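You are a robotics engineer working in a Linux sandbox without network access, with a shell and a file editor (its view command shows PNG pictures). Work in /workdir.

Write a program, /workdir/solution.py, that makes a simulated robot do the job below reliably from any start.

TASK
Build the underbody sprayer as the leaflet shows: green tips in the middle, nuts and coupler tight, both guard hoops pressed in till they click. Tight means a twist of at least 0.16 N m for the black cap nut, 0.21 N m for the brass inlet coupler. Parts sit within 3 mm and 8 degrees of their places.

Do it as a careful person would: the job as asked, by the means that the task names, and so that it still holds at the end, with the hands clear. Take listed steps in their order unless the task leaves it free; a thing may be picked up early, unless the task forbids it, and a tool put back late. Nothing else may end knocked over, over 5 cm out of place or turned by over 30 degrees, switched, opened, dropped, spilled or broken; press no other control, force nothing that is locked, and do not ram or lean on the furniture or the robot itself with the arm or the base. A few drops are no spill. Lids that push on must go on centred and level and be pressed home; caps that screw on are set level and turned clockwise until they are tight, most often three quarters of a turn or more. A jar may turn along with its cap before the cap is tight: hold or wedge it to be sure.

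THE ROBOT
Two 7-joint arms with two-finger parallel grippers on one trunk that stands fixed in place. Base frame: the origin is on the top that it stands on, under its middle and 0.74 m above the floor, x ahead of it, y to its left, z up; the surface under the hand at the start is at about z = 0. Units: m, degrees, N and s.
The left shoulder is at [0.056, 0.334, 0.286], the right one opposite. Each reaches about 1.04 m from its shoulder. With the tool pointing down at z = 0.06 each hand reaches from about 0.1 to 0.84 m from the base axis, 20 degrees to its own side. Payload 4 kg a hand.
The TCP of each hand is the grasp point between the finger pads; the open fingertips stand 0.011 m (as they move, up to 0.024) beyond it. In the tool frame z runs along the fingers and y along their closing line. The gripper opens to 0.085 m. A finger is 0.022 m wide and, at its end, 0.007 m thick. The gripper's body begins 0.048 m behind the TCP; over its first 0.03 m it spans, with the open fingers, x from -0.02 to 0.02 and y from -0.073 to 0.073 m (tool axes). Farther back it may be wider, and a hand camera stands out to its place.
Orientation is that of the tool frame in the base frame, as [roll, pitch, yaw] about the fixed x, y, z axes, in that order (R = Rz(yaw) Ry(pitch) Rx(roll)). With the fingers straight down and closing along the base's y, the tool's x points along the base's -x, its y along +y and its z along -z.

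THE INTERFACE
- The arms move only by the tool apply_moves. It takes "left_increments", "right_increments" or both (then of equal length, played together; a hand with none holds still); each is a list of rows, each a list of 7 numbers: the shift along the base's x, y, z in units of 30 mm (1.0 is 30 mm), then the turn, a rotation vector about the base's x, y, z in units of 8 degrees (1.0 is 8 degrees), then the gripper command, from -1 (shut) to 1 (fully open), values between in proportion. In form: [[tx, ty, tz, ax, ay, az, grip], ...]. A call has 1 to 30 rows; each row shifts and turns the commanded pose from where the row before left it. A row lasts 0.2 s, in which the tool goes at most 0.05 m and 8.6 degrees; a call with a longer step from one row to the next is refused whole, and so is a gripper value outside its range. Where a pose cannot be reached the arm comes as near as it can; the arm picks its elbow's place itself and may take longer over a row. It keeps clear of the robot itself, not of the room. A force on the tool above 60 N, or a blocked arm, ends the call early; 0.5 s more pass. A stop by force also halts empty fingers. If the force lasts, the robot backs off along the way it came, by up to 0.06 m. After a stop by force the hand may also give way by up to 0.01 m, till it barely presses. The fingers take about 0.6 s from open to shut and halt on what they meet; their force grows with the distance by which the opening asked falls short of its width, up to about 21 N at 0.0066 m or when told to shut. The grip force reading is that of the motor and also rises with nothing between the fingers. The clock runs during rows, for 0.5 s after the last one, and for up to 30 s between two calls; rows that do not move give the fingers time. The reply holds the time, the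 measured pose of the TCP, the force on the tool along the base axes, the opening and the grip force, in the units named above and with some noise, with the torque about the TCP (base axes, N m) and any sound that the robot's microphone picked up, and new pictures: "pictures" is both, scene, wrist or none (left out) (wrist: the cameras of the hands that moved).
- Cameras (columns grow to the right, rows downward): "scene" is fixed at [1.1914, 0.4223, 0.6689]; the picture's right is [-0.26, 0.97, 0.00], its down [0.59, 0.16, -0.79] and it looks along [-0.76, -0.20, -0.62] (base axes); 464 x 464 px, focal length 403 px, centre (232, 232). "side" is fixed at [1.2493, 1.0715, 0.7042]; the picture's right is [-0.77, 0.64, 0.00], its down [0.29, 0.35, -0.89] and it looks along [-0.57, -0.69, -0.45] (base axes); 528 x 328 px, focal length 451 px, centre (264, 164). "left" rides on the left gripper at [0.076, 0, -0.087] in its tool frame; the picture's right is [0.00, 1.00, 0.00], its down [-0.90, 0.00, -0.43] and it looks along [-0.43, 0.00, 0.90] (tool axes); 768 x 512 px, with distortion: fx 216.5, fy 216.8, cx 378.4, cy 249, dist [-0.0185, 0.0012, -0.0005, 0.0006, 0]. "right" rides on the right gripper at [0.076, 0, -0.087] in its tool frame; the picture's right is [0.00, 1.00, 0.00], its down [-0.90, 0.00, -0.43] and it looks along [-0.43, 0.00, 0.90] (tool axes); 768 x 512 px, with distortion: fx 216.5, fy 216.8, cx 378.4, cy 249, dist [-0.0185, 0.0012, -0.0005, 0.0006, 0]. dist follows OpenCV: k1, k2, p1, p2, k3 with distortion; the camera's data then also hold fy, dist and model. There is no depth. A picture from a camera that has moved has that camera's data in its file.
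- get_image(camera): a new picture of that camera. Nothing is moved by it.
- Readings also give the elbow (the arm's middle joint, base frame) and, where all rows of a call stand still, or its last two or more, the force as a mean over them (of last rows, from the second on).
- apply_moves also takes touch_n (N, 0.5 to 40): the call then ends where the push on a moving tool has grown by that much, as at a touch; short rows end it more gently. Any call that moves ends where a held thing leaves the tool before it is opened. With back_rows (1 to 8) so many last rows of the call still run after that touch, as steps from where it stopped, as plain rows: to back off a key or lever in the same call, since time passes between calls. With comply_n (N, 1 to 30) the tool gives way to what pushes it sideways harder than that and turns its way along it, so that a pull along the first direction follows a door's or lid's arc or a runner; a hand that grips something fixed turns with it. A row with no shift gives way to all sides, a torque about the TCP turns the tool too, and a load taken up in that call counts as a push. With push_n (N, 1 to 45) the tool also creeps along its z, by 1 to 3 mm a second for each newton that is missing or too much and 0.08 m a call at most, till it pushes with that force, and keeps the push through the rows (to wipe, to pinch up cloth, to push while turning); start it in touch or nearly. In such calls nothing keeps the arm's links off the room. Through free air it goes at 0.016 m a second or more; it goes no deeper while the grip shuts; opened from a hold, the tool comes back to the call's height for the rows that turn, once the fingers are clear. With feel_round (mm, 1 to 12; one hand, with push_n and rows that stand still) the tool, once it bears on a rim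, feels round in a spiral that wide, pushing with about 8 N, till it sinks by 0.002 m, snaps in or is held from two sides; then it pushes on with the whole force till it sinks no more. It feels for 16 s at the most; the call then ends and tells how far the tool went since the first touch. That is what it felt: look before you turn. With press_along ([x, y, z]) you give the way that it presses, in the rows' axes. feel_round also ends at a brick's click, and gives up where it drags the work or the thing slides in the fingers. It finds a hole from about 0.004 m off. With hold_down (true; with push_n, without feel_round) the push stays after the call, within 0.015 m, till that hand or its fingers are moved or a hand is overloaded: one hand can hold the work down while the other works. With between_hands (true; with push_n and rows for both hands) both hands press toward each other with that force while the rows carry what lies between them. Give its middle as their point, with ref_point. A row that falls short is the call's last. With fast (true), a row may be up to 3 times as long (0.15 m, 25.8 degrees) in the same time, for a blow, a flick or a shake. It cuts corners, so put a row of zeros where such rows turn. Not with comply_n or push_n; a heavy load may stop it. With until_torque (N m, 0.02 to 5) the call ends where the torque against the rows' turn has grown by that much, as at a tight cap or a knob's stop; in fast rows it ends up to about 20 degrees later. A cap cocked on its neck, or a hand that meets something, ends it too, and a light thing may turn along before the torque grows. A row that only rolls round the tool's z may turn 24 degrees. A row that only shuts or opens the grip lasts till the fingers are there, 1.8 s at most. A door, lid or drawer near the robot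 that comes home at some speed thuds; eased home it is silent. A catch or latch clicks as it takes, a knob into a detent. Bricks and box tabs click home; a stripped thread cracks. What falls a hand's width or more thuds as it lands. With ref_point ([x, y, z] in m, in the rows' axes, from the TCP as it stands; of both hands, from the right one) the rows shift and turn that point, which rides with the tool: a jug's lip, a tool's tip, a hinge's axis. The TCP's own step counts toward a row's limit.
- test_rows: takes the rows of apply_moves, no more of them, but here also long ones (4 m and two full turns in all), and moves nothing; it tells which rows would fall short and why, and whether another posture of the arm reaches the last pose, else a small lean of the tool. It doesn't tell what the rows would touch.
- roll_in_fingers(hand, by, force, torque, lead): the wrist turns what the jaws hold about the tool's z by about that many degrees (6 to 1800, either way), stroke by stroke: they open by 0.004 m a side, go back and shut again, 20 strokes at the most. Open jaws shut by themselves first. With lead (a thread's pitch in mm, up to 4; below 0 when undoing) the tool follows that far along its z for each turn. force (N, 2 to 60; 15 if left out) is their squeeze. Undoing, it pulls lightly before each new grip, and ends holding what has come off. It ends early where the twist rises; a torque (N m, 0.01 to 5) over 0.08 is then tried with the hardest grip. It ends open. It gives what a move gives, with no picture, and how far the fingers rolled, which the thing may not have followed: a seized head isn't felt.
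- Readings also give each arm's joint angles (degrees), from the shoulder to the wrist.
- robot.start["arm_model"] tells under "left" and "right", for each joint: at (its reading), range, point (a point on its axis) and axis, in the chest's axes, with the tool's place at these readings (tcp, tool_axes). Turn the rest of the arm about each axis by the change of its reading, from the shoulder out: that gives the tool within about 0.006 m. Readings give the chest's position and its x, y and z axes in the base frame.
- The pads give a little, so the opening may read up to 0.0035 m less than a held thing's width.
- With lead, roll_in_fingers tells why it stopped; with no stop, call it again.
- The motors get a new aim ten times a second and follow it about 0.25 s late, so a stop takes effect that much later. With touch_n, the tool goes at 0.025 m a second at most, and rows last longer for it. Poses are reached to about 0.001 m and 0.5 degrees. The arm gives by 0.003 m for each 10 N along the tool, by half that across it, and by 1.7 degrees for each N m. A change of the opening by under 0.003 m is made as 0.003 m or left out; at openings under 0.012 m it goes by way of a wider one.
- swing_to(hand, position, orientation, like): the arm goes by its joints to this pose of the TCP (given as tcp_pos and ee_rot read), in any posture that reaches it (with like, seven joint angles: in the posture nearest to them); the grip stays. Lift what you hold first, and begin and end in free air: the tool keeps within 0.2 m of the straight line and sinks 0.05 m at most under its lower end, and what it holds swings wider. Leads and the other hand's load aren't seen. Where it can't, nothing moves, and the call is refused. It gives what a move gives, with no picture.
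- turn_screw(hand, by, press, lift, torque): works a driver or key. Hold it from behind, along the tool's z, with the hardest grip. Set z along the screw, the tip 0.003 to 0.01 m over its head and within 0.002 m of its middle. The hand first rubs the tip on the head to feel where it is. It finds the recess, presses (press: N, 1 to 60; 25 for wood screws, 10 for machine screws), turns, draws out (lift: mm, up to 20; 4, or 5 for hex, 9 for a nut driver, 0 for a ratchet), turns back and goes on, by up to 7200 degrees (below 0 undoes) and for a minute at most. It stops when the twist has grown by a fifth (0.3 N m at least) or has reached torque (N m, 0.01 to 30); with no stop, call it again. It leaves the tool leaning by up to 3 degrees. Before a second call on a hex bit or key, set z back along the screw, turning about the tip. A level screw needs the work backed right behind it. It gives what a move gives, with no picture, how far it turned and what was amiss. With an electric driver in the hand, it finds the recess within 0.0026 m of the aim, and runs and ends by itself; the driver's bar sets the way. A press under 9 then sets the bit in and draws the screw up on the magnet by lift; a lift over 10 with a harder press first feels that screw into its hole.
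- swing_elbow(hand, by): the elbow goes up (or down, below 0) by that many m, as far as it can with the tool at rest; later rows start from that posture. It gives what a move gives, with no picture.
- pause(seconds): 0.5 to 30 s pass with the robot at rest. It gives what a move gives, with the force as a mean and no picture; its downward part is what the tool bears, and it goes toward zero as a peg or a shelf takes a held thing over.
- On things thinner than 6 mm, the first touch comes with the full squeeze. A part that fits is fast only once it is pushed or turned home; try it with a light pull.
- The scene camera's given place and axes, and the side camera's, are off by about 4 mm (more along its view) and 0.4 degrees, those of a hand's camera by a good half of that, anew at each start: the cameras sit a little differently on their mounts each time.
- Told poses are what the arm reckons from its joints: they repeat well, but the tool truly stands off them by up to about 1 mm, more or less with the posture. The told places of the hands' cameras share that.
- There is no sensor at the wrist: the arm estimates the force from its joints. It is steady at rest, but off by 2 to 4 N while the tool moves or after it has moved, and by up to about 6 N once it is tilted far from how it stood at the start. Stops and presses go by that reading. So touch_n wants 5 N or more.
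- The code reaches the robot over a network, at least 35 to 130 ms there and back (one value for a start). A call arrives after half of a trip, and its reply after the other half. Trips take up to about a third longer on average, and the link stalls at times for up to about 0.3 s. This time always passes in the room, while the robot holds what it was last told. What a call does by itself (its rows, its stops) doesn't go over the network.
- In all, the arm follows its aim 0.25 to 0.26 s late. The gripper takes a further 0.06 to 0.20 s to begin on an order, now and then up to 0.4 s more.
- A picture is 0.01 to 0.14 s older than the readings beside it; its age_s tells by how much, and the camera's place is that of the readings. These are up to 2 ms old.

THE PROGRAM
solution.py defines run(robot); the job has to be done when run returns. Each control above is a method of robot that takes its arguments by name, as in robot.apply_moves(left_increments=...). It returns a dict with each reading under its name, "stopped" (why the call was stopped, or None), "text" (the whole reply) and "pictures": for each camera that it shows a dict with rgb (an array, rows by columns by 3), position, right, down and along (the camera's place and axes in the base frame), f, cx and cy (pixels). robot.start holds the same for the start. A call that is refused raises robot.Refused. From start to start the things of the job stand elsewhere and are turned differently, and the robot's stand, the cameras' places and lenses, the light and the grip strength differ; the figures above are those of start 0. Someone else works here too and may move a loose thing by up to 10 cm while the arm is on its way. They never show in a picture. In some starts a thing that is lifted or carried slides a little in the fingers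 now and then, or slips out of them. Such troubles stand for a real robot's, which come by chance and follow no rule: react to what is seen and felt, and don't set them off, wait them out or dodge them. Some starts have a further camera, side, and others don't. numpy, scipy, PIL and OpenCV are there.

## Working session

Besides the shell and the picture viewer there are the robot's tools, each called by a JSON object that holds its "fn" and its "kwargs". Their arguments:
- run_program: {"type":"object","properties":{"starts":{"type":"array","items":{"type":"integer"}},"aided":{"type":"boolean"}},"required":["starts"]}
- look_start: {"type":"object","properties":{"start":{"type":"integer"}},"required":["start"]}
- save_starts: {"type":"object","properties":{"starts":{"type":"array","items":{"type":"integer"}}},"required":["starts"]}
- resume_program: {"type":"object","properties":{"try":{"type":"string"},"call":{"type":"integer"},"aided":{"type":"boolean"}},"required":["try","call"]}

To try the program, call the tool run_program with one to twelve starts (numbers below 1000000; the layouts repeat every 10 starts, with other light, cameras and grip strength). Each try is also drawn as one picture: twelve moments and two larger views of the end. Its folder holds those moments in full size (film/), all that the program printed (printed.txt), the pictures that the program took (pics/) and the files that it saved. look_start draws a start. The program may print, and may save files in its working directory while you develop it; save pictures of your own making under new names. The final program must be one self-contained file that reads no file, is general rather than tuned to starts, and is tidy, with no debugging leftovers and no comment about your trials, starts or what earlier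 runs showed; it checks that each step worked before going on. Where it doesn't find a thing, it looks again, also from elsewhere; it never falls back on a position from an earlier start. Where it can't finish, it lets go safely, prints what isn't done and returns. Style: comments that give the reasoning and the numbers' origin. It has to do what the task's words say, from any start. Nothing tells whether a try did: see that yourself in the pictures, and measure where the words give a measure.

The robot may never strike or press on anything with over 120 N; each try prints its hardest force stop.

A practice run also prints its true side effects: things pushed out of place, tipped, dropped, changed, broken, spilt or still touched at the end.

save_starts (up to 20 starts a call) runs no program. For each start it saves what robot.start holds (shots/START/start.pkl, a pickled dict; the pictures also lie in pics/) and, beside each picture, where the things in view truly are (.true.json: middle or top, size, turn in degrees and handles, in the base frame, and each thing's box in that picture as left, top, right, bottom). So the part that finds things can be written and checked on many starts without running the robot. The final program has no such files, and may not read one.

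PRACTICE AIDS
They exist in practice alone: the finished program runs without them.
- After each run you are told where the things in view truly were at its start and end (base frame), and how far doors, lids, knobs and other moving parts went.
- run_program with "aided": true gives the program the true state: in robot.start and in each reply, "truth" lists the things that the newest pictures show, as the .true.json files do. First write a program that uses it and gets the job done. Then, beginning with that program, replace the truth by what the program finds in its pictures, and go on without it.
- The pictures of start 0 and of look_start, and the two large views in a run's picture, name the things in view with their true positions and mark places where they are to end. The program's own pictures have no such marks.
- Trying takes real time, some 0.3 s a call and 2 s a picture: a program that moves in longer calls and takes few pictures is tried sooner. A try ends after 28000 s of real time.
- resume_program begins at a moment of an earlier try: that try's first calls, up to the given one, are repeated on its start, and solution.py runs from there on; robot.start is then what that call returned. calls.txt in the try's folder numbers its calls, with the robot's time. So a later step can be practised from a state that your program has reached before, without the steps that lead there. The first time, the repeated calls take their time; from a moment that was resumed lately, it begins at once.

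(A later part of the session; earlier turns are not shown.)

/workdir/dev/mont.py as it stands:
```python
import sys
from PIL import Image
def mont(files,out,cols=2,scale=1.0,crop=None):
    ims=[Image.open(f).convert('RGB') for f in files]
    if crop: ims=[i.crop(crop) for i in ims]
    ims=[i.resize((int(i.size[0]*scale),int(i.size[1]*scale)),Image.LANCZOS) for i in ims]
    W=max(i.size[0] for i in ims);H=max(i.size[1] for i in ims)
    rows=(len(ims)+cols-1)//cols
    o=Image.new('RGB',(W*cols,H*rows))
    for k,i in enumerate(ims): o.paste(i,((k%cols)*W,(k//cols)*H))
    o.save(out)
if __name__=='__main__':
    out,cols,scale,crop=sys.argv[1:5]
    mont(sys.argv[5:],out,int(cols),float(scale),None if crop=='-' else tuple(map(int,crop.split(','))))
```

View /workdir/v/a.png

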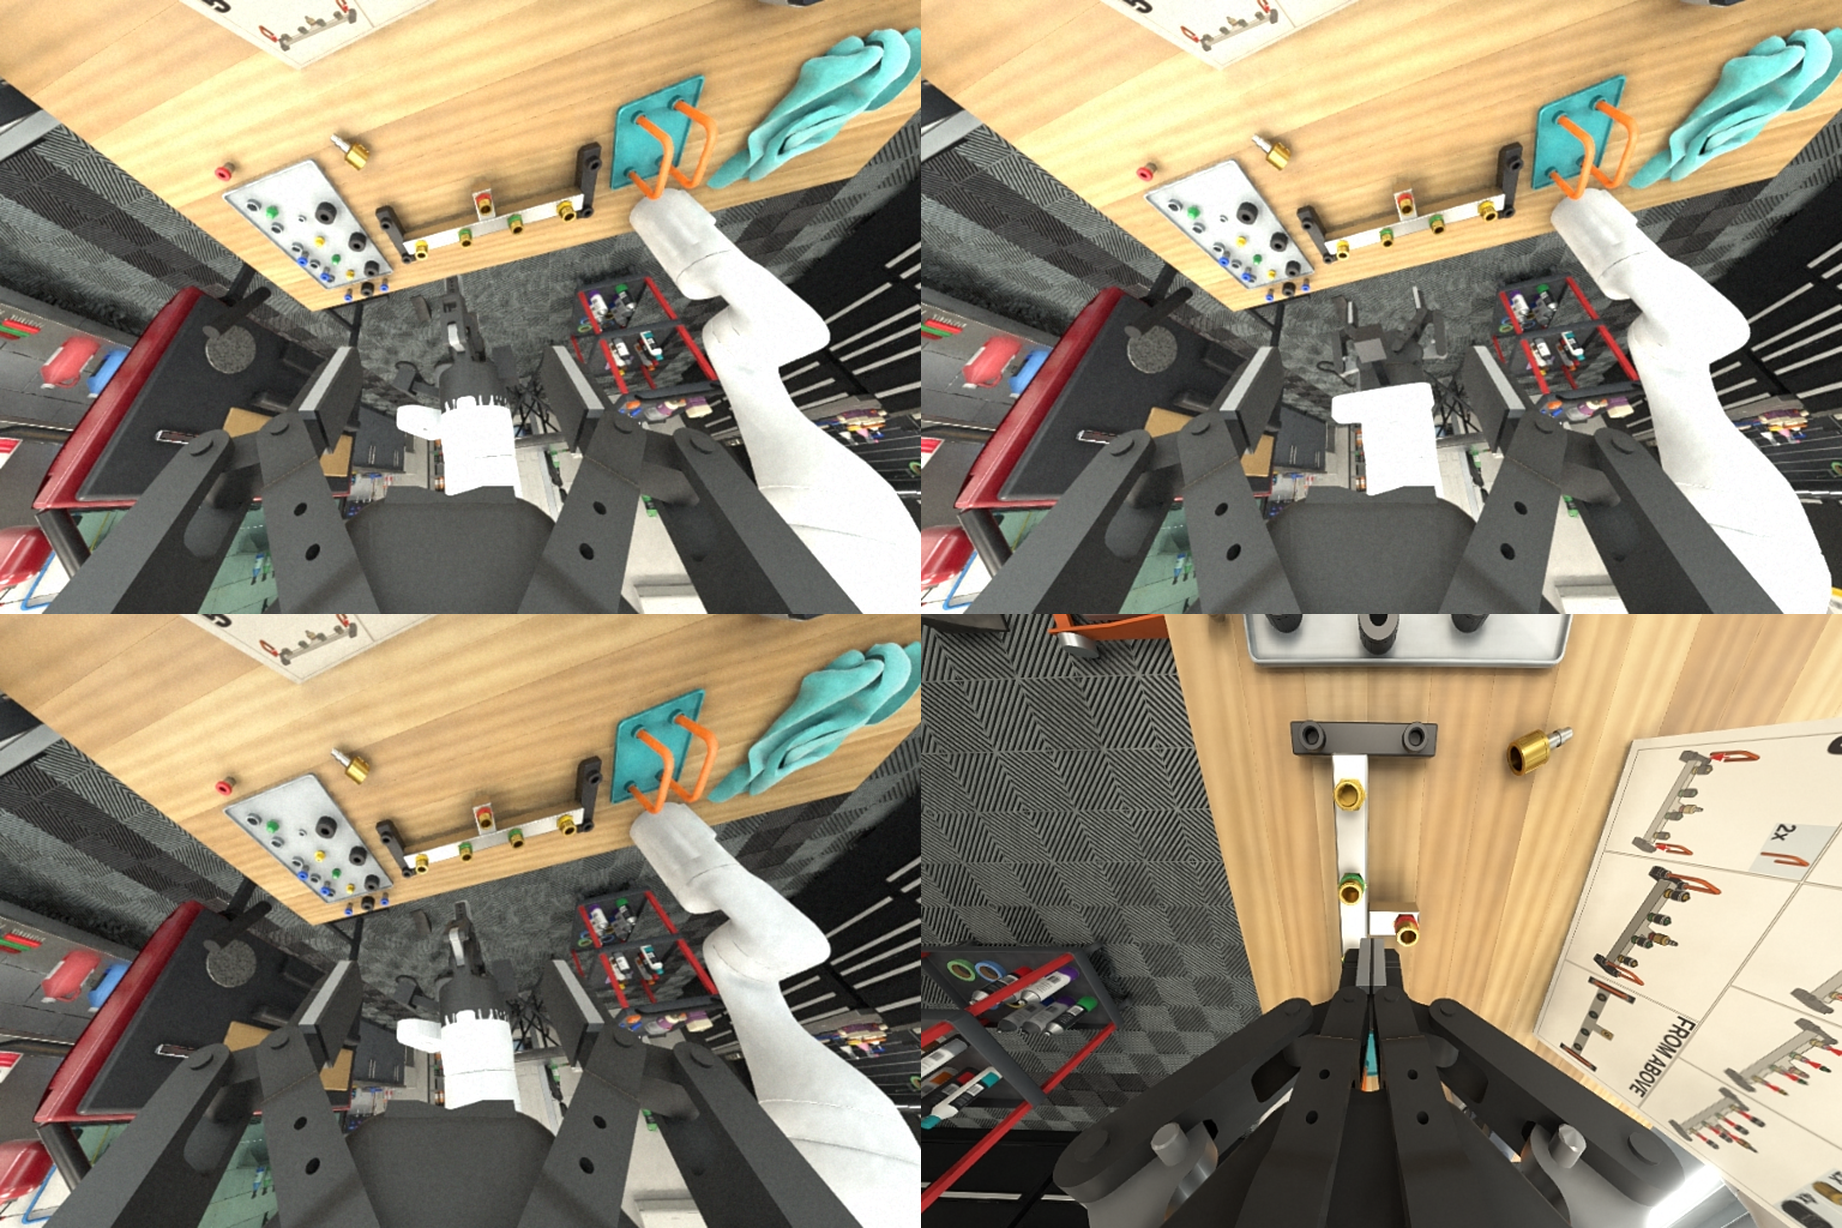

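```bash
cd /workdir; r=runs/004_start0; python3 -c "
from PIL import Image
import numpy as np
ims=[]
for n in ['g0','g1']:
    a=np.array(Image.open('$r/'+n+'.png').crop((310,215,470,420))).astype(float)/255
    Image.fromarray((a**0.6*255).astype('uint8')).save('/tmp/'+n+'.png')
"; python3 dev/mont.py v/a.png 2 4.5 - /tmp/g0.png /tmp/g1.png; python3 dev/mont.py v/b.png 3 1.3 140,0,620,350 $r/m06.png $r/m08.png $r/m09.png $r/m10.png $r/m13.png $r/m14.png $r/m15.png $r/m19.png $r/m21.png
```

```text
(no output)
```

View /workdir/v/a.png

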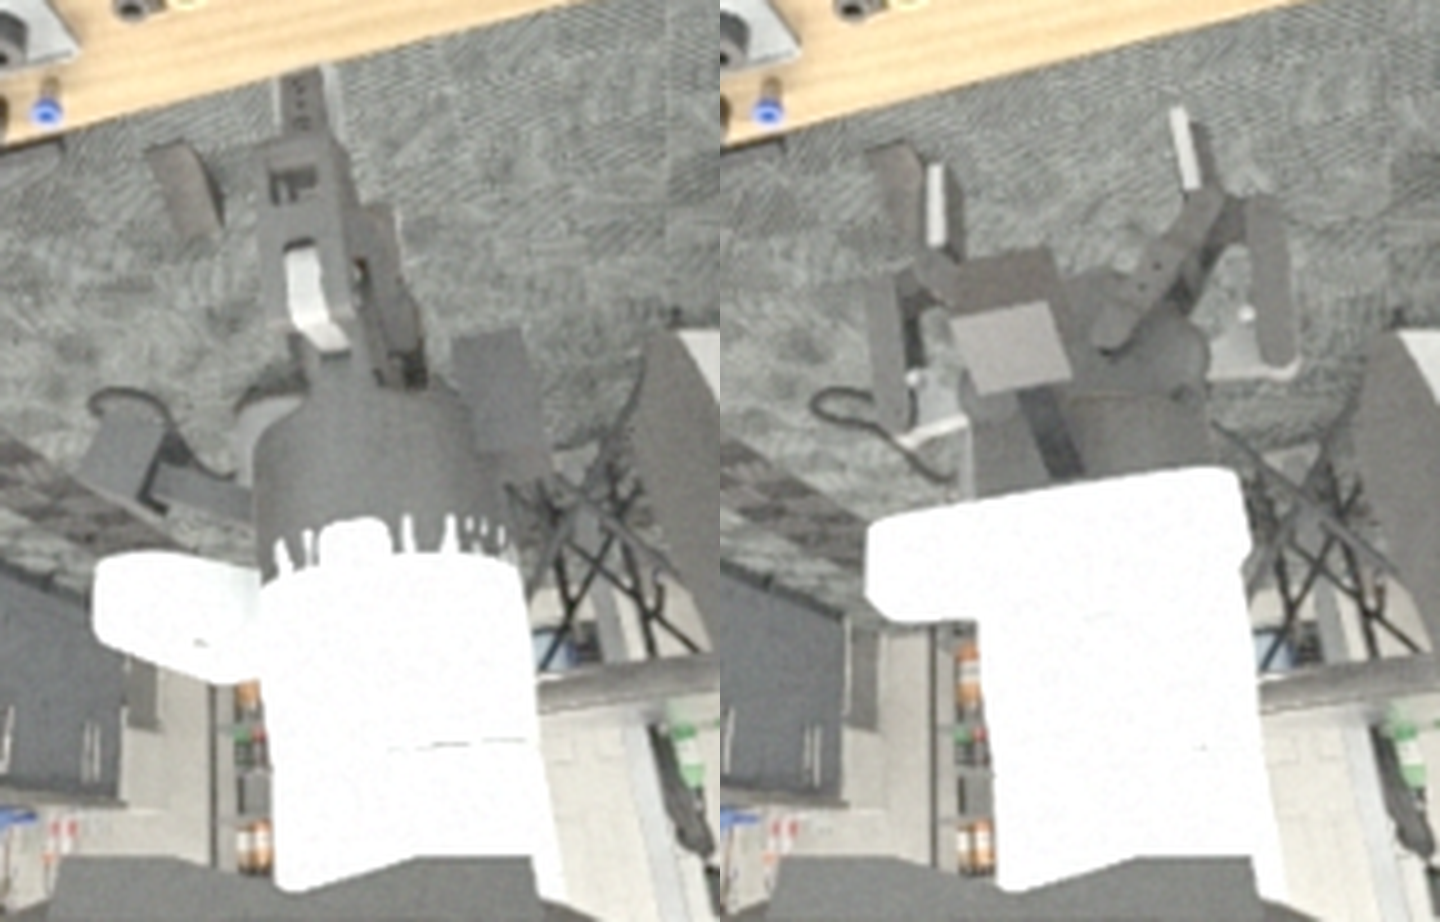

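View /workdir/v/b.png

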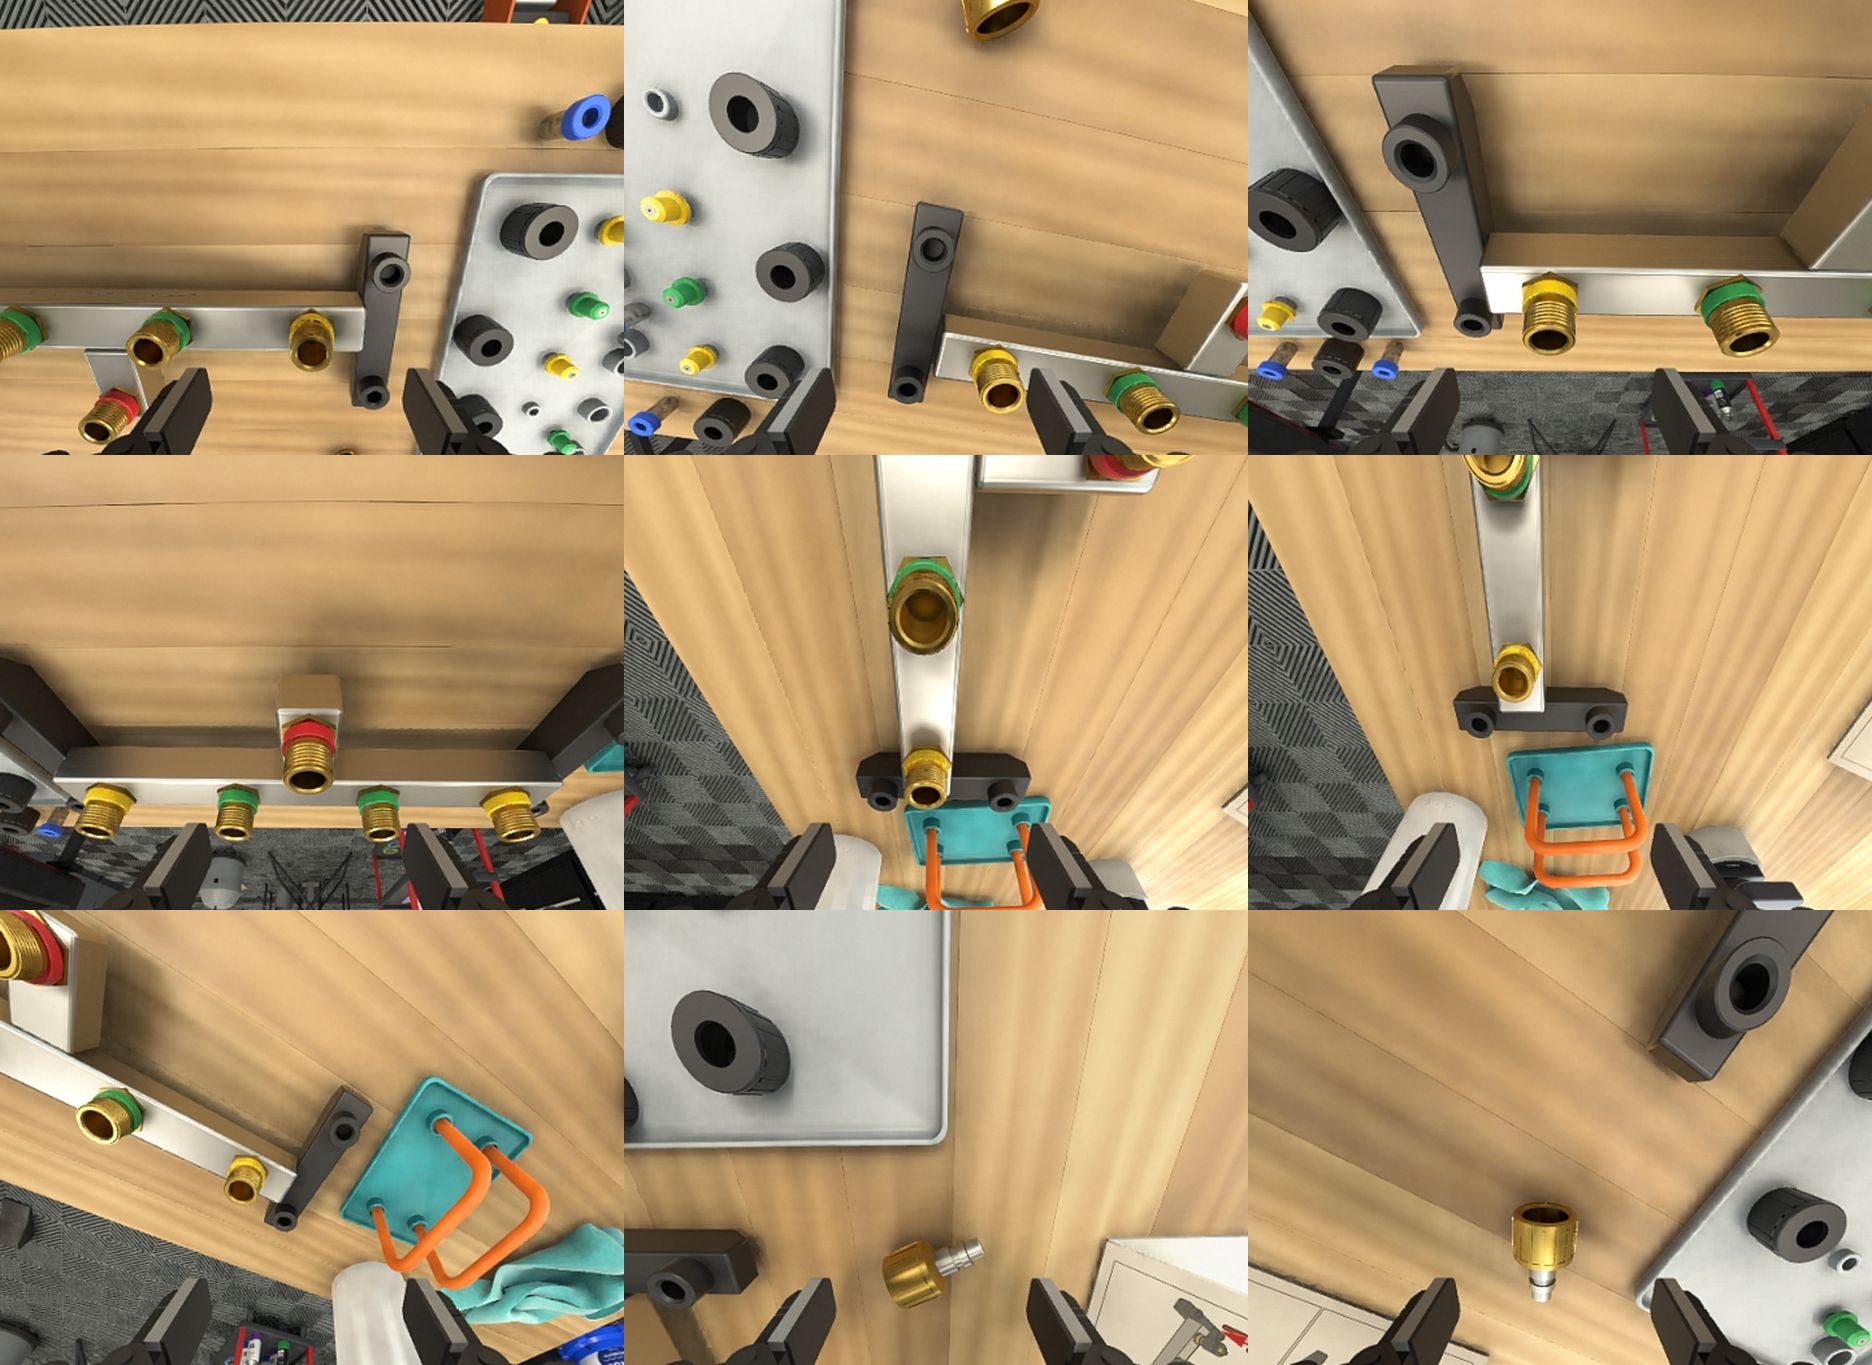

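```bash
cd /workdir; cat > dev/ba.py <<'E'
import pickle,glob,numpy as np,cv2,sys
from scipy.spatial.transform import Rotation as Rot
from scipy.optimize import least_squares
from scipy.sparse import lil_matrix
np.set_printoptions(precision=3,suppress=True,linewidth=200)
def K(p): return np.array([[p['f'],0,p['cx']],[0,p['fy'],p['cy']],[0,0,1]])
def load(run,pat='m*'):
    fs=sorted(glob.glob(f'{run}/{pat}.pkl')); return fs,[pickle.load(open(f,'rb')) for f in fs]
if __name__=='__main__':
    run=sys.argv[1]
    fs,P=load(run)
    print(P[0]['read'].keys())
    for p in P[:12]:
        rd=p['read']
        if 'left_ee_rot' not in rd: break
        R=Rot.from_euler('xyz',rd['left_ee_rot'],degrees=True).as_matrix(); t=np.array(rd['left_tcp_pos'])
        C=np.array([p['right'],p['down'],p['along']]).T
        print(R.T@(p['position']-t)*1000, Rot.from_matrix(R.T@C).as_euler('zyx',degrees=True),p['age_s'])
    mask=np.full((512,768),255,np.uint8); 
    cv2.fillPoly(mask,[np.array([[0,512],[0,470],[150,345],[215,335],[270,275],[310,275],[310,370],[285,400],[480,400],[445,370],[445,275],[480,275],[540,335],[600,345],[768,480],[768,512]])],0)
    sift=cv2.SIFT_create(contrastThreshold=0.01,enable_precise_upscale=True)
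    F=[]
    for p in P:
        k,d=sift.detectAndCompute(cv2.cvtColor(p['rgb'],cv2.COLOR_RGB2GRAY),mask)
        uv=np.array([q.pt for q in k]); n=cv2.undistortPoints(uv[:,None],K(p),p['dist'])[:,0]
        sz=np.array([q.size for q in k]); ok=sz<8
        F.append((n[ok],d[ok]))
    C=[np.array([p['right'],p['down'],p['along']]).T for p in P]; C=[Rot.from_matrix(c).as_matrix() for c in C]; T=[np.array(p['position']) for p in P]
    bf=cv2.BFMatcher(); M=[]
    for i in range(len(P)):
        for j in range(i):
            if np.linalg.norm(T[i]-T[j])<0.02 or np.linalg.norm(T[i]-T[j])>0.25: continue
            m=[a for a,b in bf.knnMatch(F[i][1],F[j][1],k=2) if a.distance<0.7*b.distance]
            if len(m)<10: continue
            a=np.c_[F[i][0][[q.queryIdx for q in m]],np.ones(len(m))]; b=np.c_[F[j][0][[q.trainIdx for q in m]],np.ones(len(m))]
            M.append((i,j,a,b))
    def poses(x):
        out=[]
        for k in range(len(P)):
            R=C[k]@Rot.from_rotvec(x[3:6]/1000).as_matrix(); t=T[k]+C[k]@x[:3]/1000
            if len(x)>6:
                e=x[6+6*k:12+6*k]; R=Rot.from_rotvec(e[3:]/1000).as_matrix()@R; t=t+e[:3]/1000
            out.append((R,t))
        return out
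    def epi(ps,i,j,a,b):
        A=a@ps[i][0].T;B=b@ps[j][0].T; t=ps[i][1]-ps[j][1]
        na=np.cross(t,A); nb=np.cross(t,B); e=(na*B).sum(1)
        ga=(nb@ps[i][0])[:,:2]; gb=(na@ps[j][0])[:,:2]
        return 216*e/np.sqrt((ga**2).sum(1)+(gb**2).sum(1))
    x=np.zeros(6)
    for th in (6,3,2):
        ps=poses(x); M2=[]
        for i,j,a,b in M:
            ok=abs(epi(ps,i,j,a,b))<th
            if ok.sum()>=8: 
                idx=np.flatnonzero(ok)[:60]; M2.append((i,j,a[idx],b[idx]))
        def res(x):
            ps=poses(x); r=[epi(ps,*m) for m in M2]
            return np.concatenate(r)
        r=least_squares(res,x,loss='soft_l1',f_scale=0.5); x=r.x; print(len(M2),len(r.fun),x,np.median(abs(r.fun)))
    def res2(x):
        ps=poses(x); r=[epi(ps,*m)/0.3 for m in M2]
        e=x[6:].reshape(-1,6)/np.array([.5,.5,.5,1.5,1.5,1.5])
        return np.concatenate(r+[e.ravel()])
    n=6+6*len(P); S=lil_matrix((sum(len(m[2]) for m in M2)+6*len(P),n)); k=0
    for i,j,a,b in M2:
        S[k:k+len(a),:6]=1;S[k:k+len(a),6+6*i:12+6*i]=1;S[k:k+len(a),6+6*j:12+6*j]=1;k+=len(a)
    for q in range(6*len(P)): S[k+q,6+q]=1
    r=least_squares(res2,np.r_[x,np.zeros(6*len(P))],loss='soft_l1',jac_sparsity=S,max_nfev=40)
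    print(r.x[:6],np.median(abs(r.fun[:k]))*.3)
    for k,e in enumerate(r.x[6:].reshape(-1,6)): print(k,T[k],e,sum(len(m[2]) for m in M2 if k in m[:2]))
    pickle.dump(dict(zip(fs,poses(r.x))),open(run+'/poses.pk','wb'))
E
time python3 dev/ba.py runs/004_start0
```

```text
dict_keys(['stopped', 'taken'])
88 2043 [ 2.475  0.002 -1.912 -1.291 -3.693 -0.732] 0.3937787816610134
81 1870 [ 2.764 -0.374 -1.933 -1.606 -4.2   -0.468] 0.33491381520555613
74 1745 [ 2.729 -0.447 -1.908 -1.672 -4.017 -0.285] 0.3032464262727914
[ 2.293 -0.456 -2.038 -1.919 -3.077 -0.018] 0.23362123168342053
0 [0.466 0.211 0.307] [ 0.445 -0.384  0.123  0.597  0.675  0.054] 280
1 [0.391 0.285 0.307] [-0.428 -0.018 -0.082  1.62   0.108  0.169] 143
2 [0.347 0.147 0.307] [-0.29   0.728  1.659 -1.419 -0.52  -0.574] 37
3 [0.347 0.148 0.306] [-0.162 -0.196  0.389 -0.297 -0.269 -0.757] 42
4 [0.347 0.148 0.305] [-0.118 -0.048 -0.294 -0.524 -0.629 -0.289] 29
5 [0.415 0.281 0.217] [-0.25   0.073  1.424  0.399 -0.491  0.431] 28
6 [0.52  0.295 0.201] [ 0.063 -0.023  0.009  0.654 -0.697  0.165] 77
7 [0.596 0.22  0.202] [ 0.793  0.667  0.357 -0.498 -0.037  0.379] 268
8 [0.574 0.135 0.186] [-0.084  0.144  0.073  0.211  0.121 -0.4  ] 8
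9 [0.52  0.124 0.146] [ 0.284 -0.064  0.228  0.388  0.391 -0.24 ] 31
10 [0.39  0.061 0.147] [-0.006  0.014  0.183  0.504 -0.438 -0.32 ] 13
11 [0.391 0.094 0.197] [ 0.138  0.025 -0.63  -1.99  -0.126  3.302] 19
12 [0.345 0.219 0.206] [ 0.136  0.041 -0.299 -0.479  1.52  -0.377] 176
13 [0.371 0.22  0.176] [ 0.045  0.154  0.127  0.715 -0.802  0.417] 157
14 [0.316 0.201 0.224] [ 0.076 -0.031 -0.024 -0.182 -0.545 -0.025] 192
15 [0.268 0.117 0.234] [-0.388 -0.269 -0.836  0.084  1.73  -0.459] 55
16 [0.269 0.282 0.234] [ 0.698 -0.046 -0.245 -0.035 -0.798 -0.002] 71
17 [0.576 0.201 0.287] [-0.608 -0.374 -0.098  0.468 -0.325  0.031] 359
18 [0.655 0.05  0.207] [-0.348 -0.097  0.162  0.638 -0.851 -0.083] 261
19 [0.646 0.039 0.147] [ 0.484  0.69  -0.43  -3.087  2.765 -0.858] 107
20 [0.608 0.104 0.146] [-0.504  0.158  0.025 -0.933  0.392  2.783] 16
21 [0.532 0.105 0.145] [0. 0. 0. 0. 0. 0.] 0
22 [0.638 0.165 0.207] [-0.017 -0.165 -0.03   0.856  0.232 -0.237] 47
23 [0.736 0.119 0.158] [ 0.076 -0.198  0.058  0.735 -0.328 -0.037] 170
24 [0.77  0.12  0.164] [ 0.436  0.547  0.114 -1.889  2.868 -1.827] 87
25 [0.77  0.019 0.17 ] [ 0.917  0.041 -0.321 -0.003  0.665  1.382] 20
26 [0.772 0.269 0.173] [-0.41  -0.255 -1.268  0.293 -1.133  0.112] 145
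27 [0.771 0.33  0.164] [-0.124  0.235 -0.011 -0.714 -0.001 -0.629] 112
28 [0.72  0.405 0.147] [ 0.325 -0.417  0.547 -0.823  1.028  0.835] 20
29 [0.7   0.409 0.097] [0. 0. 0. 0. 0. 0.] 0
30 [0.736 0.171 0.247] [-0.493 -0.363  0.046  0.303 -0.116 -0.519] 347
31 [0.702 0.169 0.307] [-0.021  0.105 -0.166 -0.539  0.492 -0.053] 173
real	0m8.085s
user	0m11.642s
sys	0m0.508s
```

```bash
cd /workdir; cat > dev/geo.py <<'E'
import pickle,glob,numpy as np,cv2,sys
from scipy.spatial.transform import Rotation as Rot
from scipy.optimize import least_squares
from scipy.ndimage import map_coordinates
from PIL import Image
np.set_printoptions(precision=3,suppress=True,linewidth=200)
class V:
    def __init__(s,p):
        s.p=p; s.rgb=p['rgb']; s.C=Rot.from_matrix(np.array([p['right'],p['down'],p['along']]).T).as_matrix(); s.T=np.array(p['position']); s.set(np.zeros(6))
    def set(s,m,e=None):
        s.R=s.C@Rot.from_rotvec(m[3:6]/1000).as_matrix(); s.t=s.T+s.C@m[:3]/1000
        if e is not None: s.R=Rot.from_rotvec(e[3:]/1000).as_matrix()@s.R; s.t=s.t+e[:3]/1000
    def proj(s,X):
        c=(np.asarray(X)-s.t)@s.R; z=np.maximum(c[...,2],1e-3); x=c[...,0]/z;y=c[...,1]/z; r2=np.minimum(x*x+y*y,6); k1,k2,p1,p2,k3=s.p['dist']
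        f=1+r2*(k1+r2*(k2+r2*k3))
        return np.stack([s.p['f']*(x*f+2*p1*x*y+p2*(r2+2*x*x))+s.p['cx'], s.p['fy']*(y*f+p1*(r2+2*y*y)+2*p2*x*y)+s.p['cy']],-1)
    def ray(s,uv):
        K=np.array([[s.p['f'],0,s.p['cx']],[0,s.p['fy'],s.p['cy']],[0,0,1]])
        n=cv2.undistortPoints(np.array(uv,float).reshape(-1,1,2),K,s.p['dist'])[:,0]
        return np.c_[n,np.ones(len(n))]@s.R.T
    def onz(s,uv,z):
        d=s.ray(uv); return s.t+d*((z-s.t[2])/d[:,2])[:,None]
def load(run,pat='m*'):
    return [V(pickle.load(open(f,'rb'))) for f in sorted(glob.glob(f'{run}/{pat}.pkl'))]
def virt(v,c,axis,half=0.03,n=420,gamma=1):
    """picture re-rendered looking straight at c, axis upward; returns image, projector"""
    c=np.array(c,float); z=c-v.t; z/=np.linalg.norm(z); x=np.cross(z,axis); x/=np.linalg.norm(x); y=np.cross(z,x)
    g=(np.arange(n)-n/2+.5)/n*2*half
    X=c+g[None,:,None]*x+g[:,None,None]*y
    uv=v.proj(X).astype(np.float32)
    im=cv2.remap(v.rgb,uv[...,0],uv[...,1],cv2.INTER_CUBIC)
    im=((im/255.)**gamma*255).astype(np.uint8)
    D=np.linalg.norm(c-v.t)
    def pr(P):
        q=np.asarray(P)-v.t; return np.stack([q@x,q@y],-1)/(q@z)[...,None]*D/(2*half)*n+n/2-.5
    return im,pr
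def circ(c,r,axis=(0,0,1),n=48):
    a=np.array(axis,float); a/=np.linalg.norm(a); u=np.cross(a,[1,0,0] if abs(a[0])<.9 else [0,1,0]); u/=np.linalg.norm(u); w=np.cross(a,u)
    t=np.linspace(0,2*np.pi,n,endpoint=False)[:,None]
    return np.array(c)+r*(np.cos(t)*u+np.sin(t)*w)
def dots(im,uv,col=(255,0,255),r=1):
    for p in uv.reshape(-1,2):
        if np.all(abs(p)<5000): cv2.circle(im,(int(p[0]*16),int(p[1]*16)),r*16,col,-1,cv2.LINE_AA,4)
def tile(ims,cols,out):
    H=max(i.shape[0] for i in ims);W=max(i.shape[1] for i in ims); rows=(len(ims)+cols-1)//cols
    o=np.zeros((H*rows,W*cols,3),np.uint8)
    for k,i in enumerate(ims): o[k//cols*H:k//cols*H+i.shape[0],k%cols*W:k%cols*W+i.shape[1]]=i
    Image.fromarray(o).save(out)
E
cat > /tmp/a.py <<'E'
import sys; sys.path.insert(0,'dev')
from geo import *
Vs=load('runs/004_start0')
for v in Vs: v.set(np.array([2.293,-0.456,-2.038,-1.919,-3.077,-0.018]))
R=Rot.from_euler('z',179,degrees=True).as_matrix(); o=np.array([.39,.21,0])
ims=[]
def show(k,c,cs,half=.03,g=1):
    im,pr=virt(Vs[k],o+R@np.array(c),[0,0,1],half,gamma=g)
    for cc,r in cs: dots(im,pr(circ(o+R@np.array(cc),r,n=24)))
    ims.append(im)
for k in (6,7,9,8): show(k,[-.1275,-.011,.065],[([-.1275,-.011,.078],.0105),([-.1275,-.011,.078],.0075)])
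for k in (10,11,0,1): show(k,[0,.045,.065],[([0,.045,.078],.0105),([0,.045,.078],.0075)])
for k in (6,9,21,20): show(k,[-.178,.046 if k!=6 else -.046,.03],[([-.178,s*.046,.045],r) for s in(1,-1) for r in (.010,.006)],.035,.6)
tile(ims,4,'v/a.png')
E
python3 /tmp/a.py
```

```text
(no output)
```

View /workdir/v/a.png

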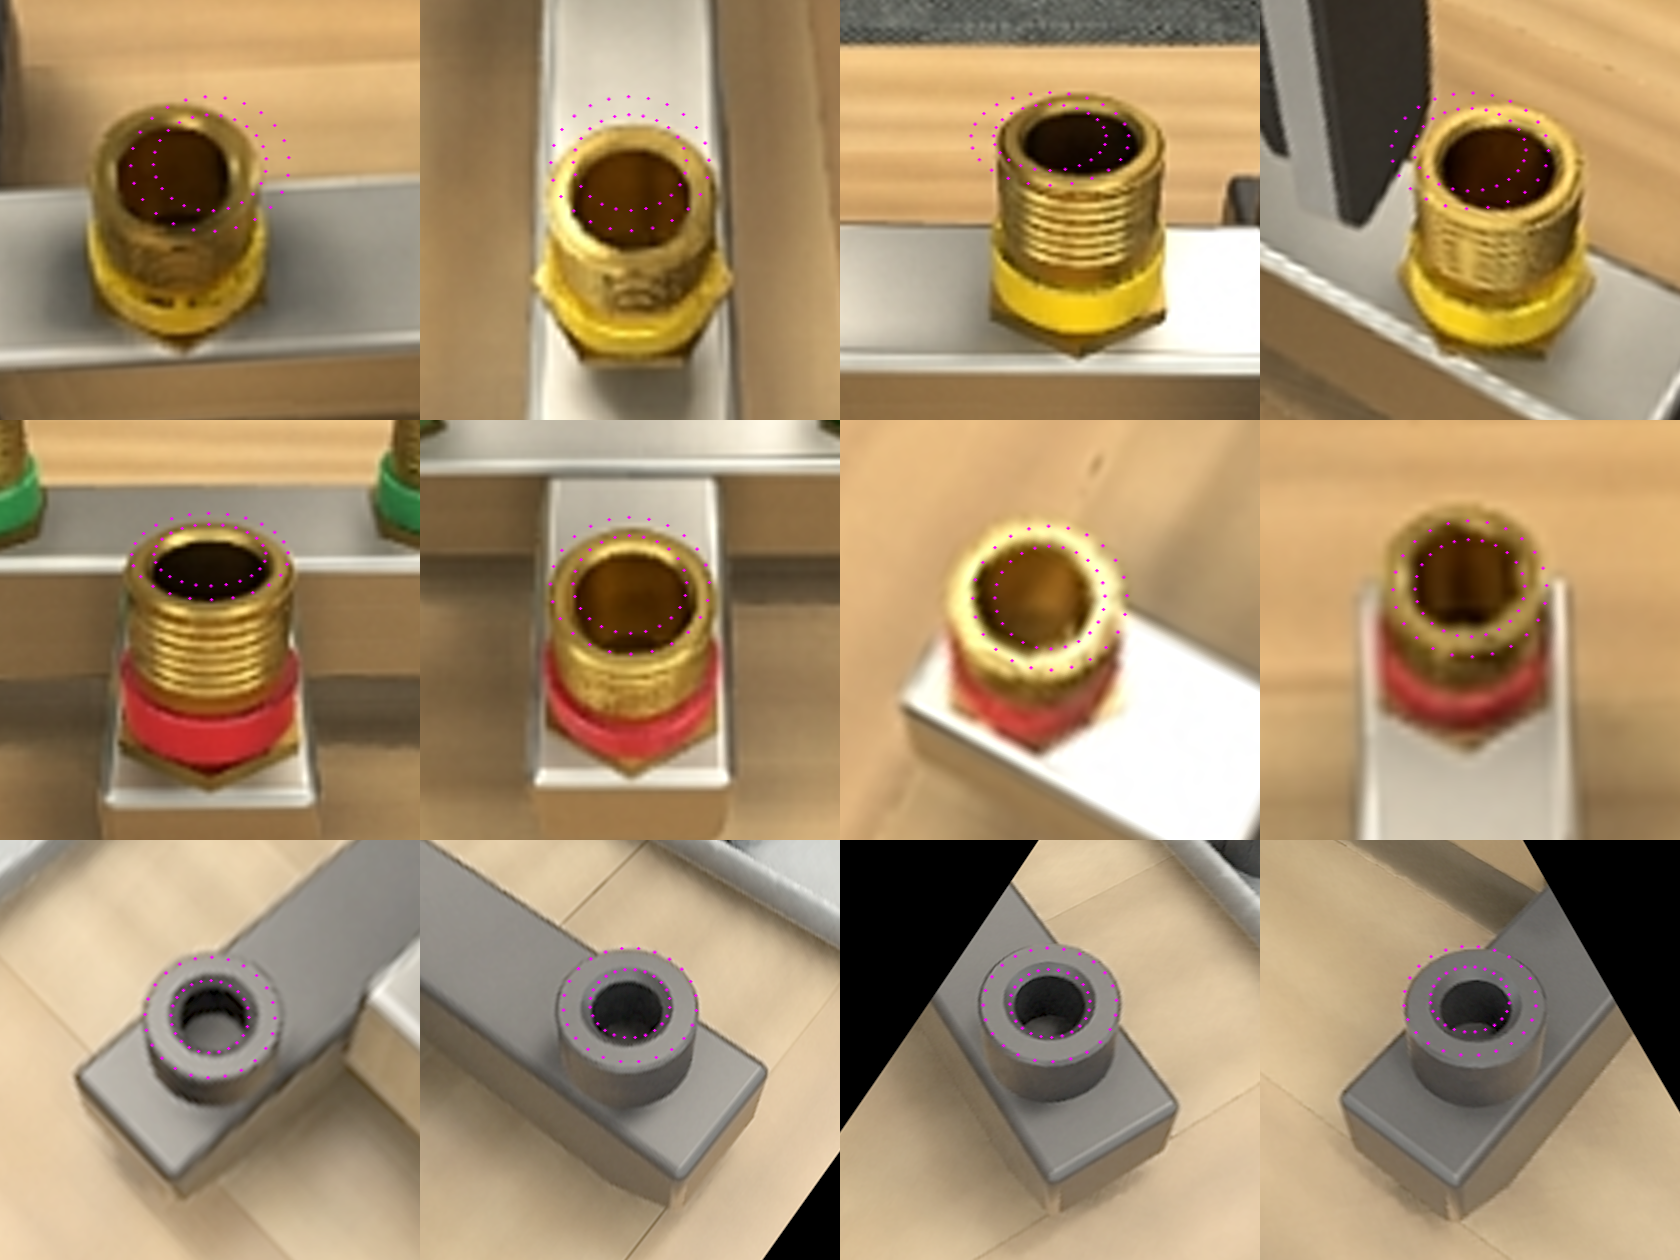

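```bash
cd /workdir; cat > dev/fitbar.py <<'E'
import sys; sys.path.insert(0,'dev')
from geo import *
from scipy.sparse import lil_matrix
run='runs/004_start0'
Vs=load(run)
mask=np.full((512,768),255,np.uint8); 
cv2.fillPoly(mask,[np.array([[0,512],[0,470],[150,345],[215,335],[270,275],[310,275],[310,370],[285,400],[480,400],[445,370],[445,275],[480,275],[540,335],[600,345],[768,480],[768,512]])],0)
mask[:6]=0;mask[:,:6]=0;mask[:,-6:]=0
for v in Vs:
    g=v.rgb.astype(np.float32); v.L=cv2.GaussianBlur(g.mean(2),(0,0),.5)
G0=dict(x=390,y=210,yaw=179,p1=43.3,p2=130,py=-11,iy=45,pz=78,rb=7.5,sx=178,sy=46,sz=45,rs=5.5,rso=10.5,fz=33,fl=66,fw=13,szo=46,fx=178)
names=list(G0)
def curves(g):
    R=Rot.from_euler('z',g['yaw'],degrees=True).as_matrix(); o=np.array([g['x'],g['y'],0])
    out=[]
    for x,y in [(g['p1'],g['py']),(-g['p1'],g['py']),(g['p2'],g['py']),(-g['p2'],g['py']),(0,g['iy'])]:
        c=np.array([x,y,g['pz']]); P=circ(c,g['rb'],n=24); out.append((P,(P-c)/g['rb'],0))
    for a in (1,-1):
        for b in (1,-1):
            c=np.array([a*g['sx'],b*g['sy'],g['sz']]); P=circ(c,g['rs'],n=24); out.append((P,(P-c)/g['rs'],1))
            c=np.array([a*g['sx'],b*g['sy'],g['szo']]); P=circ(c,g['rso'],n=24); out.append((P,(P-c)/g['rso'],2))
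        for b in (1,-1):
            t=np.linspace(-.9,.9,8); P=np.c_[a*g['fx']+t*g['fw'],t*0+b*g['fl'],t*0+g['fz']]; out.append((P,np.tile([0,b,0],(8,1)),3))
            t=np.linspace(-.95,.95,20); P=np.c_[t*0+a*g['fx']+b*g['fw'],t*g['fl'],t*0+g['fz']]; out.append((P,np.tile([b,0,0],(20,1)),3))
    P=np.vstack([c[0] for c in out]);N=np.vstack([c[1] for c in out]);k=np.concatenate([[c[2]]*len(c[0]) for c in out])
    return (P@R.T+o)/1000,N@R.T,k
def measure(v,P,N,k,rng):
    uv=v.proj(P); tn=v.proj(P+np.cross([0,0,1],N)*1e-4)-uv; n=np.c_[tn[:,1],-tn[:,0]]; n/=np.linalg.norm(n,axis=1)[:,None]+1e-12
    n*=np.sign(((v.proj(P+N*1e-4)-uv)*n).sum(1))[:,None]
    d=P-v.t; d/=np.linalg.norm(d,axis=1)[:,None]
    ok=(uv[:,0]>6)&(uv[:,0]<761)&(uv[:,1]>6)&(uv[:,1]<505)&(d[:,2]<-.5)&(np.linalg.norm(P-v.t,axis=1)<.3)
    ok[ok]&=mask[uv[ok,1].astype(int),uv[ok,0].astype(int)]>0
    ok&=(k<2)|((d*N).sum(1)>0.1)
    s=np.arange(-rng-1,rng+1.01,.25); Q=uv[:,None]+s[None,:,None]*n[:,None]
    L=map_coordinates(v.L,[Q[...,1],Q[...,0]],order=1,mode='nearest')
    g=L[:,4:]-L[:,:-4]; s2=s[2:-2]; i=np.clip(g.argmax(1),2,g.shape[1]-3); a=np.arange(len(g))
    w=np.maximum(np.stack([g[a,i+j] for j in range(-2,3)],1),0)**2+1e-9; off=(w*np.stack([s2[i+j] for j in range(-2,3)],1)).sum(1)/w.sum(1)
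    ok&=(g[a,i]>np.where(k<2,8,20))
    return np.flatnonzero(ok),(uv+off[:,None]*n)[ok],n[ok]
use=[i for i in range(len(Vs)) if i<24 or i>29]
x=np.r_[[G0[n] for n in names],[2.293,-0.456,-2.038,-1.919,-3.077,-0.018],np.zeros(6*len(use))]; ng=len(names)
def setv(x):
    for j,i in enumerate(use): Vs[i].set(x[ng:ng+6],x[ng+6+6*j:ng+12+6*j])
for rng in (4,3,2,1.5,1.5):
    setv(x); P,N,k=curves(dict(zip(names,x))); M=[measure(Vs[i],P,N,k,rng) for i in use]
    def res(x):
        setv(x); P,N,k=curves(dict(zip(names,x)))
        return np.concatenate([((Vs[i].proj(P[m[0]])-m[1])*m[2]).sum(1)/.5 for i,m in zip(use,M)]+[(x[ng+6:].reshape(-1,6)/[.4,.4,.4,1,1,1]).ravel()])
    n=sum(len(m[0]) for m in M); S=lil_matrix((n+6*len(use),len(x))); q=0
    for j,m in enumerate(M): S[q:q+len(m[0]),:ng+6]=1; S[q:q+len(m[0]),ng+6+6*j:ng+12+6*j]=1; q+=len(m[0])
    for j in range(6*len(use)): S[n+j,ng+6+j]=1
    r=least_squares(res,x,jac_sparsity=S,loss='soft_l1',max_nfev=15,x_scale='jac'); x=r.x
    print(n,np.median(abs(r.fun[:n]))*.5,{a:round(float(b),2) for a,b in zip(names,x)},x[ng:ng+6])
for j,i in enumerate(use): print(i,Vs[i].T,len(M[j][0]),x[ng+6+6*j:ng+12+6*j])
setv(x)
for i in range(len(Vs)):
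    if i not in use: Vs[i].set(x[ng:ng+6])
pickle.dump(([(v.R,v.t) for v in Vs],dict(zip(names,x)),x[ng:ng+6]),open(run+'/fit.pk','wb'))
E
time python3 dev/fitbar.py
```

```text
3144 0.499224590973775 {'x': 390.16, 'y': 208.9, 'yaw': 179.18, 'p1': 45.56, 'p2': 131.67, 'py': -11.86, 'iy': 45.85, 'pz': 77.27, 'rb': 7.75, 'sx': 177.8, 'sy': 45.43, 'sz': 43.58, 'rs': 6.16, 'rso': 10.99, 'fz': 30.22, 'fl': 65.25, 'fw': 12.73, 'szo': 43.13, 'fx': 177.38} [ 1.786  0.47  -1.917  0.468 -1.629  0.571]
3142 0.4327859591693781 {'x': 390.14, 'y': 208.77, 'yaw': 179.2, 'p1': 45.97, 'p2': 131.85, 'py': -12.08, 'iy': 45.82, 'pz': 76.85, 'rb': 7.95, 'sx': 177.85, 'sy': 45.23, 'sz': 42.89, 'rs': 6.15, 'rso': 11.29, 'fz': 28.9, 'fl': 65.64, 'fw': 12.91, 'szo': 42.71, 'fx': 177.69} [ 1.859  0.16  -1.895  0.214 -1.804  0.449]
3107 0.3806508945556333 {'x': 390.16, 'y': 208.84, 'yaw': 179.21, 'p1': 45.99, 'p2': 131.84, 'py': -12.05, 'iy': 45.85, 'pz': 76.73, 'rb': 7.95, 'sx': 177.8, 'sy': 45.08, 'sz': 42.17, 'rs': 5.91, 'rso': 11.15, 'fz': 28.75, 'fl': 65.71, 'fw': 12.82, 'szo': 42.9, 'fx': 177.77} [ 1.914 -0.207 -1.797 -1.409 -2.089 -0.127]
3067 0.3290777875242007 {'x': 390.15, 'y': 208.87, 'yaw': 179.21, 'p1': 46.01, 'p2': 131.87, 'py': -12.03, 'iy': 45.85, 'pz': 76.89, 'rb': 7.95, 'sx': 177.83, 'sy': 45.07, 'sz': 42.24, 'rs': 5.86, 'rso': 11.21, 'fz': 28.89, 'fl': 65.7, 'fw': 12.8, 'szo': 43.08, 'fx': 177.82} [ 1.901 -0.129 -1.949 -1.394 -2.031 -0.241]
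3064 0.30614309961940295 {'x': 390.16, 'y': 208.89, 'yaw': 179.22, 'p1': 46.0, 'p2': 131.86, 'py': -12.02, 'iy': 45.85, 'pz': 77.04, 'rb': 7.95, 'sx': 177.81, 'sy': 45.08, 'sz': 42.38, 'rs': 5.84, 'rso': 11.22, 'fz': 29.03, 'fl': 65.71, 'fw': 12.83, 'szo': 43.21, 'fx': 177.79} [ 1.89  -0.035 -2.071 -1.31  -2.048 -0.252]
0 [0.466 0.211 0.307] 157 [-0.04   0.026 -0.328 -0.282  0.708 -0.59 ]
1 [0.391 0.285 0.307] 120 [-0.028  0.157 -0.858  0.403  2.099  0.019]
2 [0.347 0.147 0.307] 114 [ 0.277 -0.133 -0.241 -0.27  -0.061 -0.531]
3 [0.347 0.148 0.306] 118 [ 0.054 -0.154  0.141 -0.228  0.52  -0.327]
4 [0.347 0.148 0.305] 120 [ 0.055  0.009 -0.081 -0.179  0.433 -0.071]
5 [0.415 0.281 0.217] 245 [-0.051 -0.225 -0.223  0.266  1.033 -0.117]
6 [0.52  0.295 0.201] 175 [-0.067 -0.266  0.348  0.366  0.756 -0.472]
7 [0.596 0.22  0.202] 150 [-0.428  0.02   0.099 -0.712 -0.482 -0.253]
8 [0.574 0.135 0.186] 136 [ 0.095  0.531 -0.962  0.439  4.24   0.265]
9 [0.52  0.124 0.146] 121 [ 0.182 -0.012 -0.156 -0.628 -1.108  3.211]
10 [0.39  0.061 0.147] 24 [-0.044 -0.082  0.229  0.225  0.031  0.027]
11 [0.391 0.094 0.197] 205 [-0.357  0.016 -0.501 -0.247  0.593 -0.162]
12 [0.345 0.219 0.206] 149 [ 0.243  0.319  0.239 -0.122  0.224  1.929]
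13 [0.371 0.22  0.176] 133 [-0.244  0.115 -0.127 -0.223 -0.478  1.423]
14 [0.316 0.201 0.224] 120 [ 0.161 -0.154  0.695 -1.225 -0.236 -0.031]
15 [0.268 0.117 0.234] 181 [-0.233  0.002 -0.01  -0.775  0.121 -1.899]
16 [0.269 0.282 0.234] 166 [ 0.048  0.113 -0.137 -0.554  1.204  0.878]
17 [0.576 0.201 0.287] 139 [-0.09   0.082  0.092 -0.146  0.225 -0.046]
18 [0.655 0.05  0.207] 100 [ 0.112 -0.401  0.315  0.476  0.169 -0.063]
19 [0.646 0.039 0.147] 28 [ 0.129 -0.264  0.118  0.134  0.165  0.045]
20 [0.608 0.104 0.146] 34 [-0.055  0.201  0.378  0.182  0.202 -0.013]
21 [0.532 0.105 0.145] 39 [-0.013  0.264 -0.28  -0.031  0.115  0.002]
22 [0.638 0.165 0.207] 136 [ 0.101  0.168  0.154  0.007  1.669 -0.465]
23 [0.736 0.119 0.158] 37 [ 0.142 -0.129  0.061 -0.067  0.125  0.077]
30 [0.736 0.171 0.247] 87 [-0.096 -0.169  0.26  -0.182  0.739  0.278]
31 [0.702 0.169 0.307] 30 [-0.015  0.065  0.021  0.071  0.063 -0.132]
real	0m6.832s
user	0m6.773s
sys	0m0.154s
```

```bash
cd /workdir; cat > /tmp/a.py <<'E'
import sys; sys.path.insert(0,'dev')
from geo import *
Vs=load('runs/004_start0'); ps,g,m=pickle.load(open('runs/004_start0/fit.pk','rb'))
for v,(R,t) in zip(Vs,ps): v.R=R; v.t=t+[0,0,.0009]
ims=[]
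def show(k,c,prof,half=.022,g=1,ax=(0,0,1),zc=.015):
    c=np.array(c); ax=np.array(ax,float)
    im,pr=virt(Vs[k],c+ax*zc,ax,half,gamma=g)
    for z,r in prof: dots(im,pr(circ(c+ax*z/1000,r/1000,ax,n=20)))
    cv2.putText(im,str(k),(5,20),0,.7,(255,0,255),2); ims.append(im)
S=[(0,6.5),(25,9.5),(31,9.5),(31,4.5)]
for k in (29,28,27,26): show(k,[.665,.3315,0],S)
T=[(0,4),(5,9.5),(7,9.5),(22,5.5)]
for k in (29,24,23,25): show(k,[.756,.0855,.004] if k!=29 else [.722,.274,.005],T)
N=[(0,16),(25,16),(25,7)]
for k in (29,28,27,26): show(k,[.716,.338,0],N,.028,.6)
tile(ims,4,'v/a.png')
ims=[]
a=np.radians(-64); 
for k in (18,19,20,21,22,17):
    ax=np.array([np.cos(a),np.sin(a),0]); show(k,np.array([.565,.037,.016])-ax*.026,[(0,16),(0,11),(26,16),(52,6)],.04,1,ax,.026)
tile(ims,3,'v/b.png')
E
python3 /tmp/a.py
```

```text
(no output)
```

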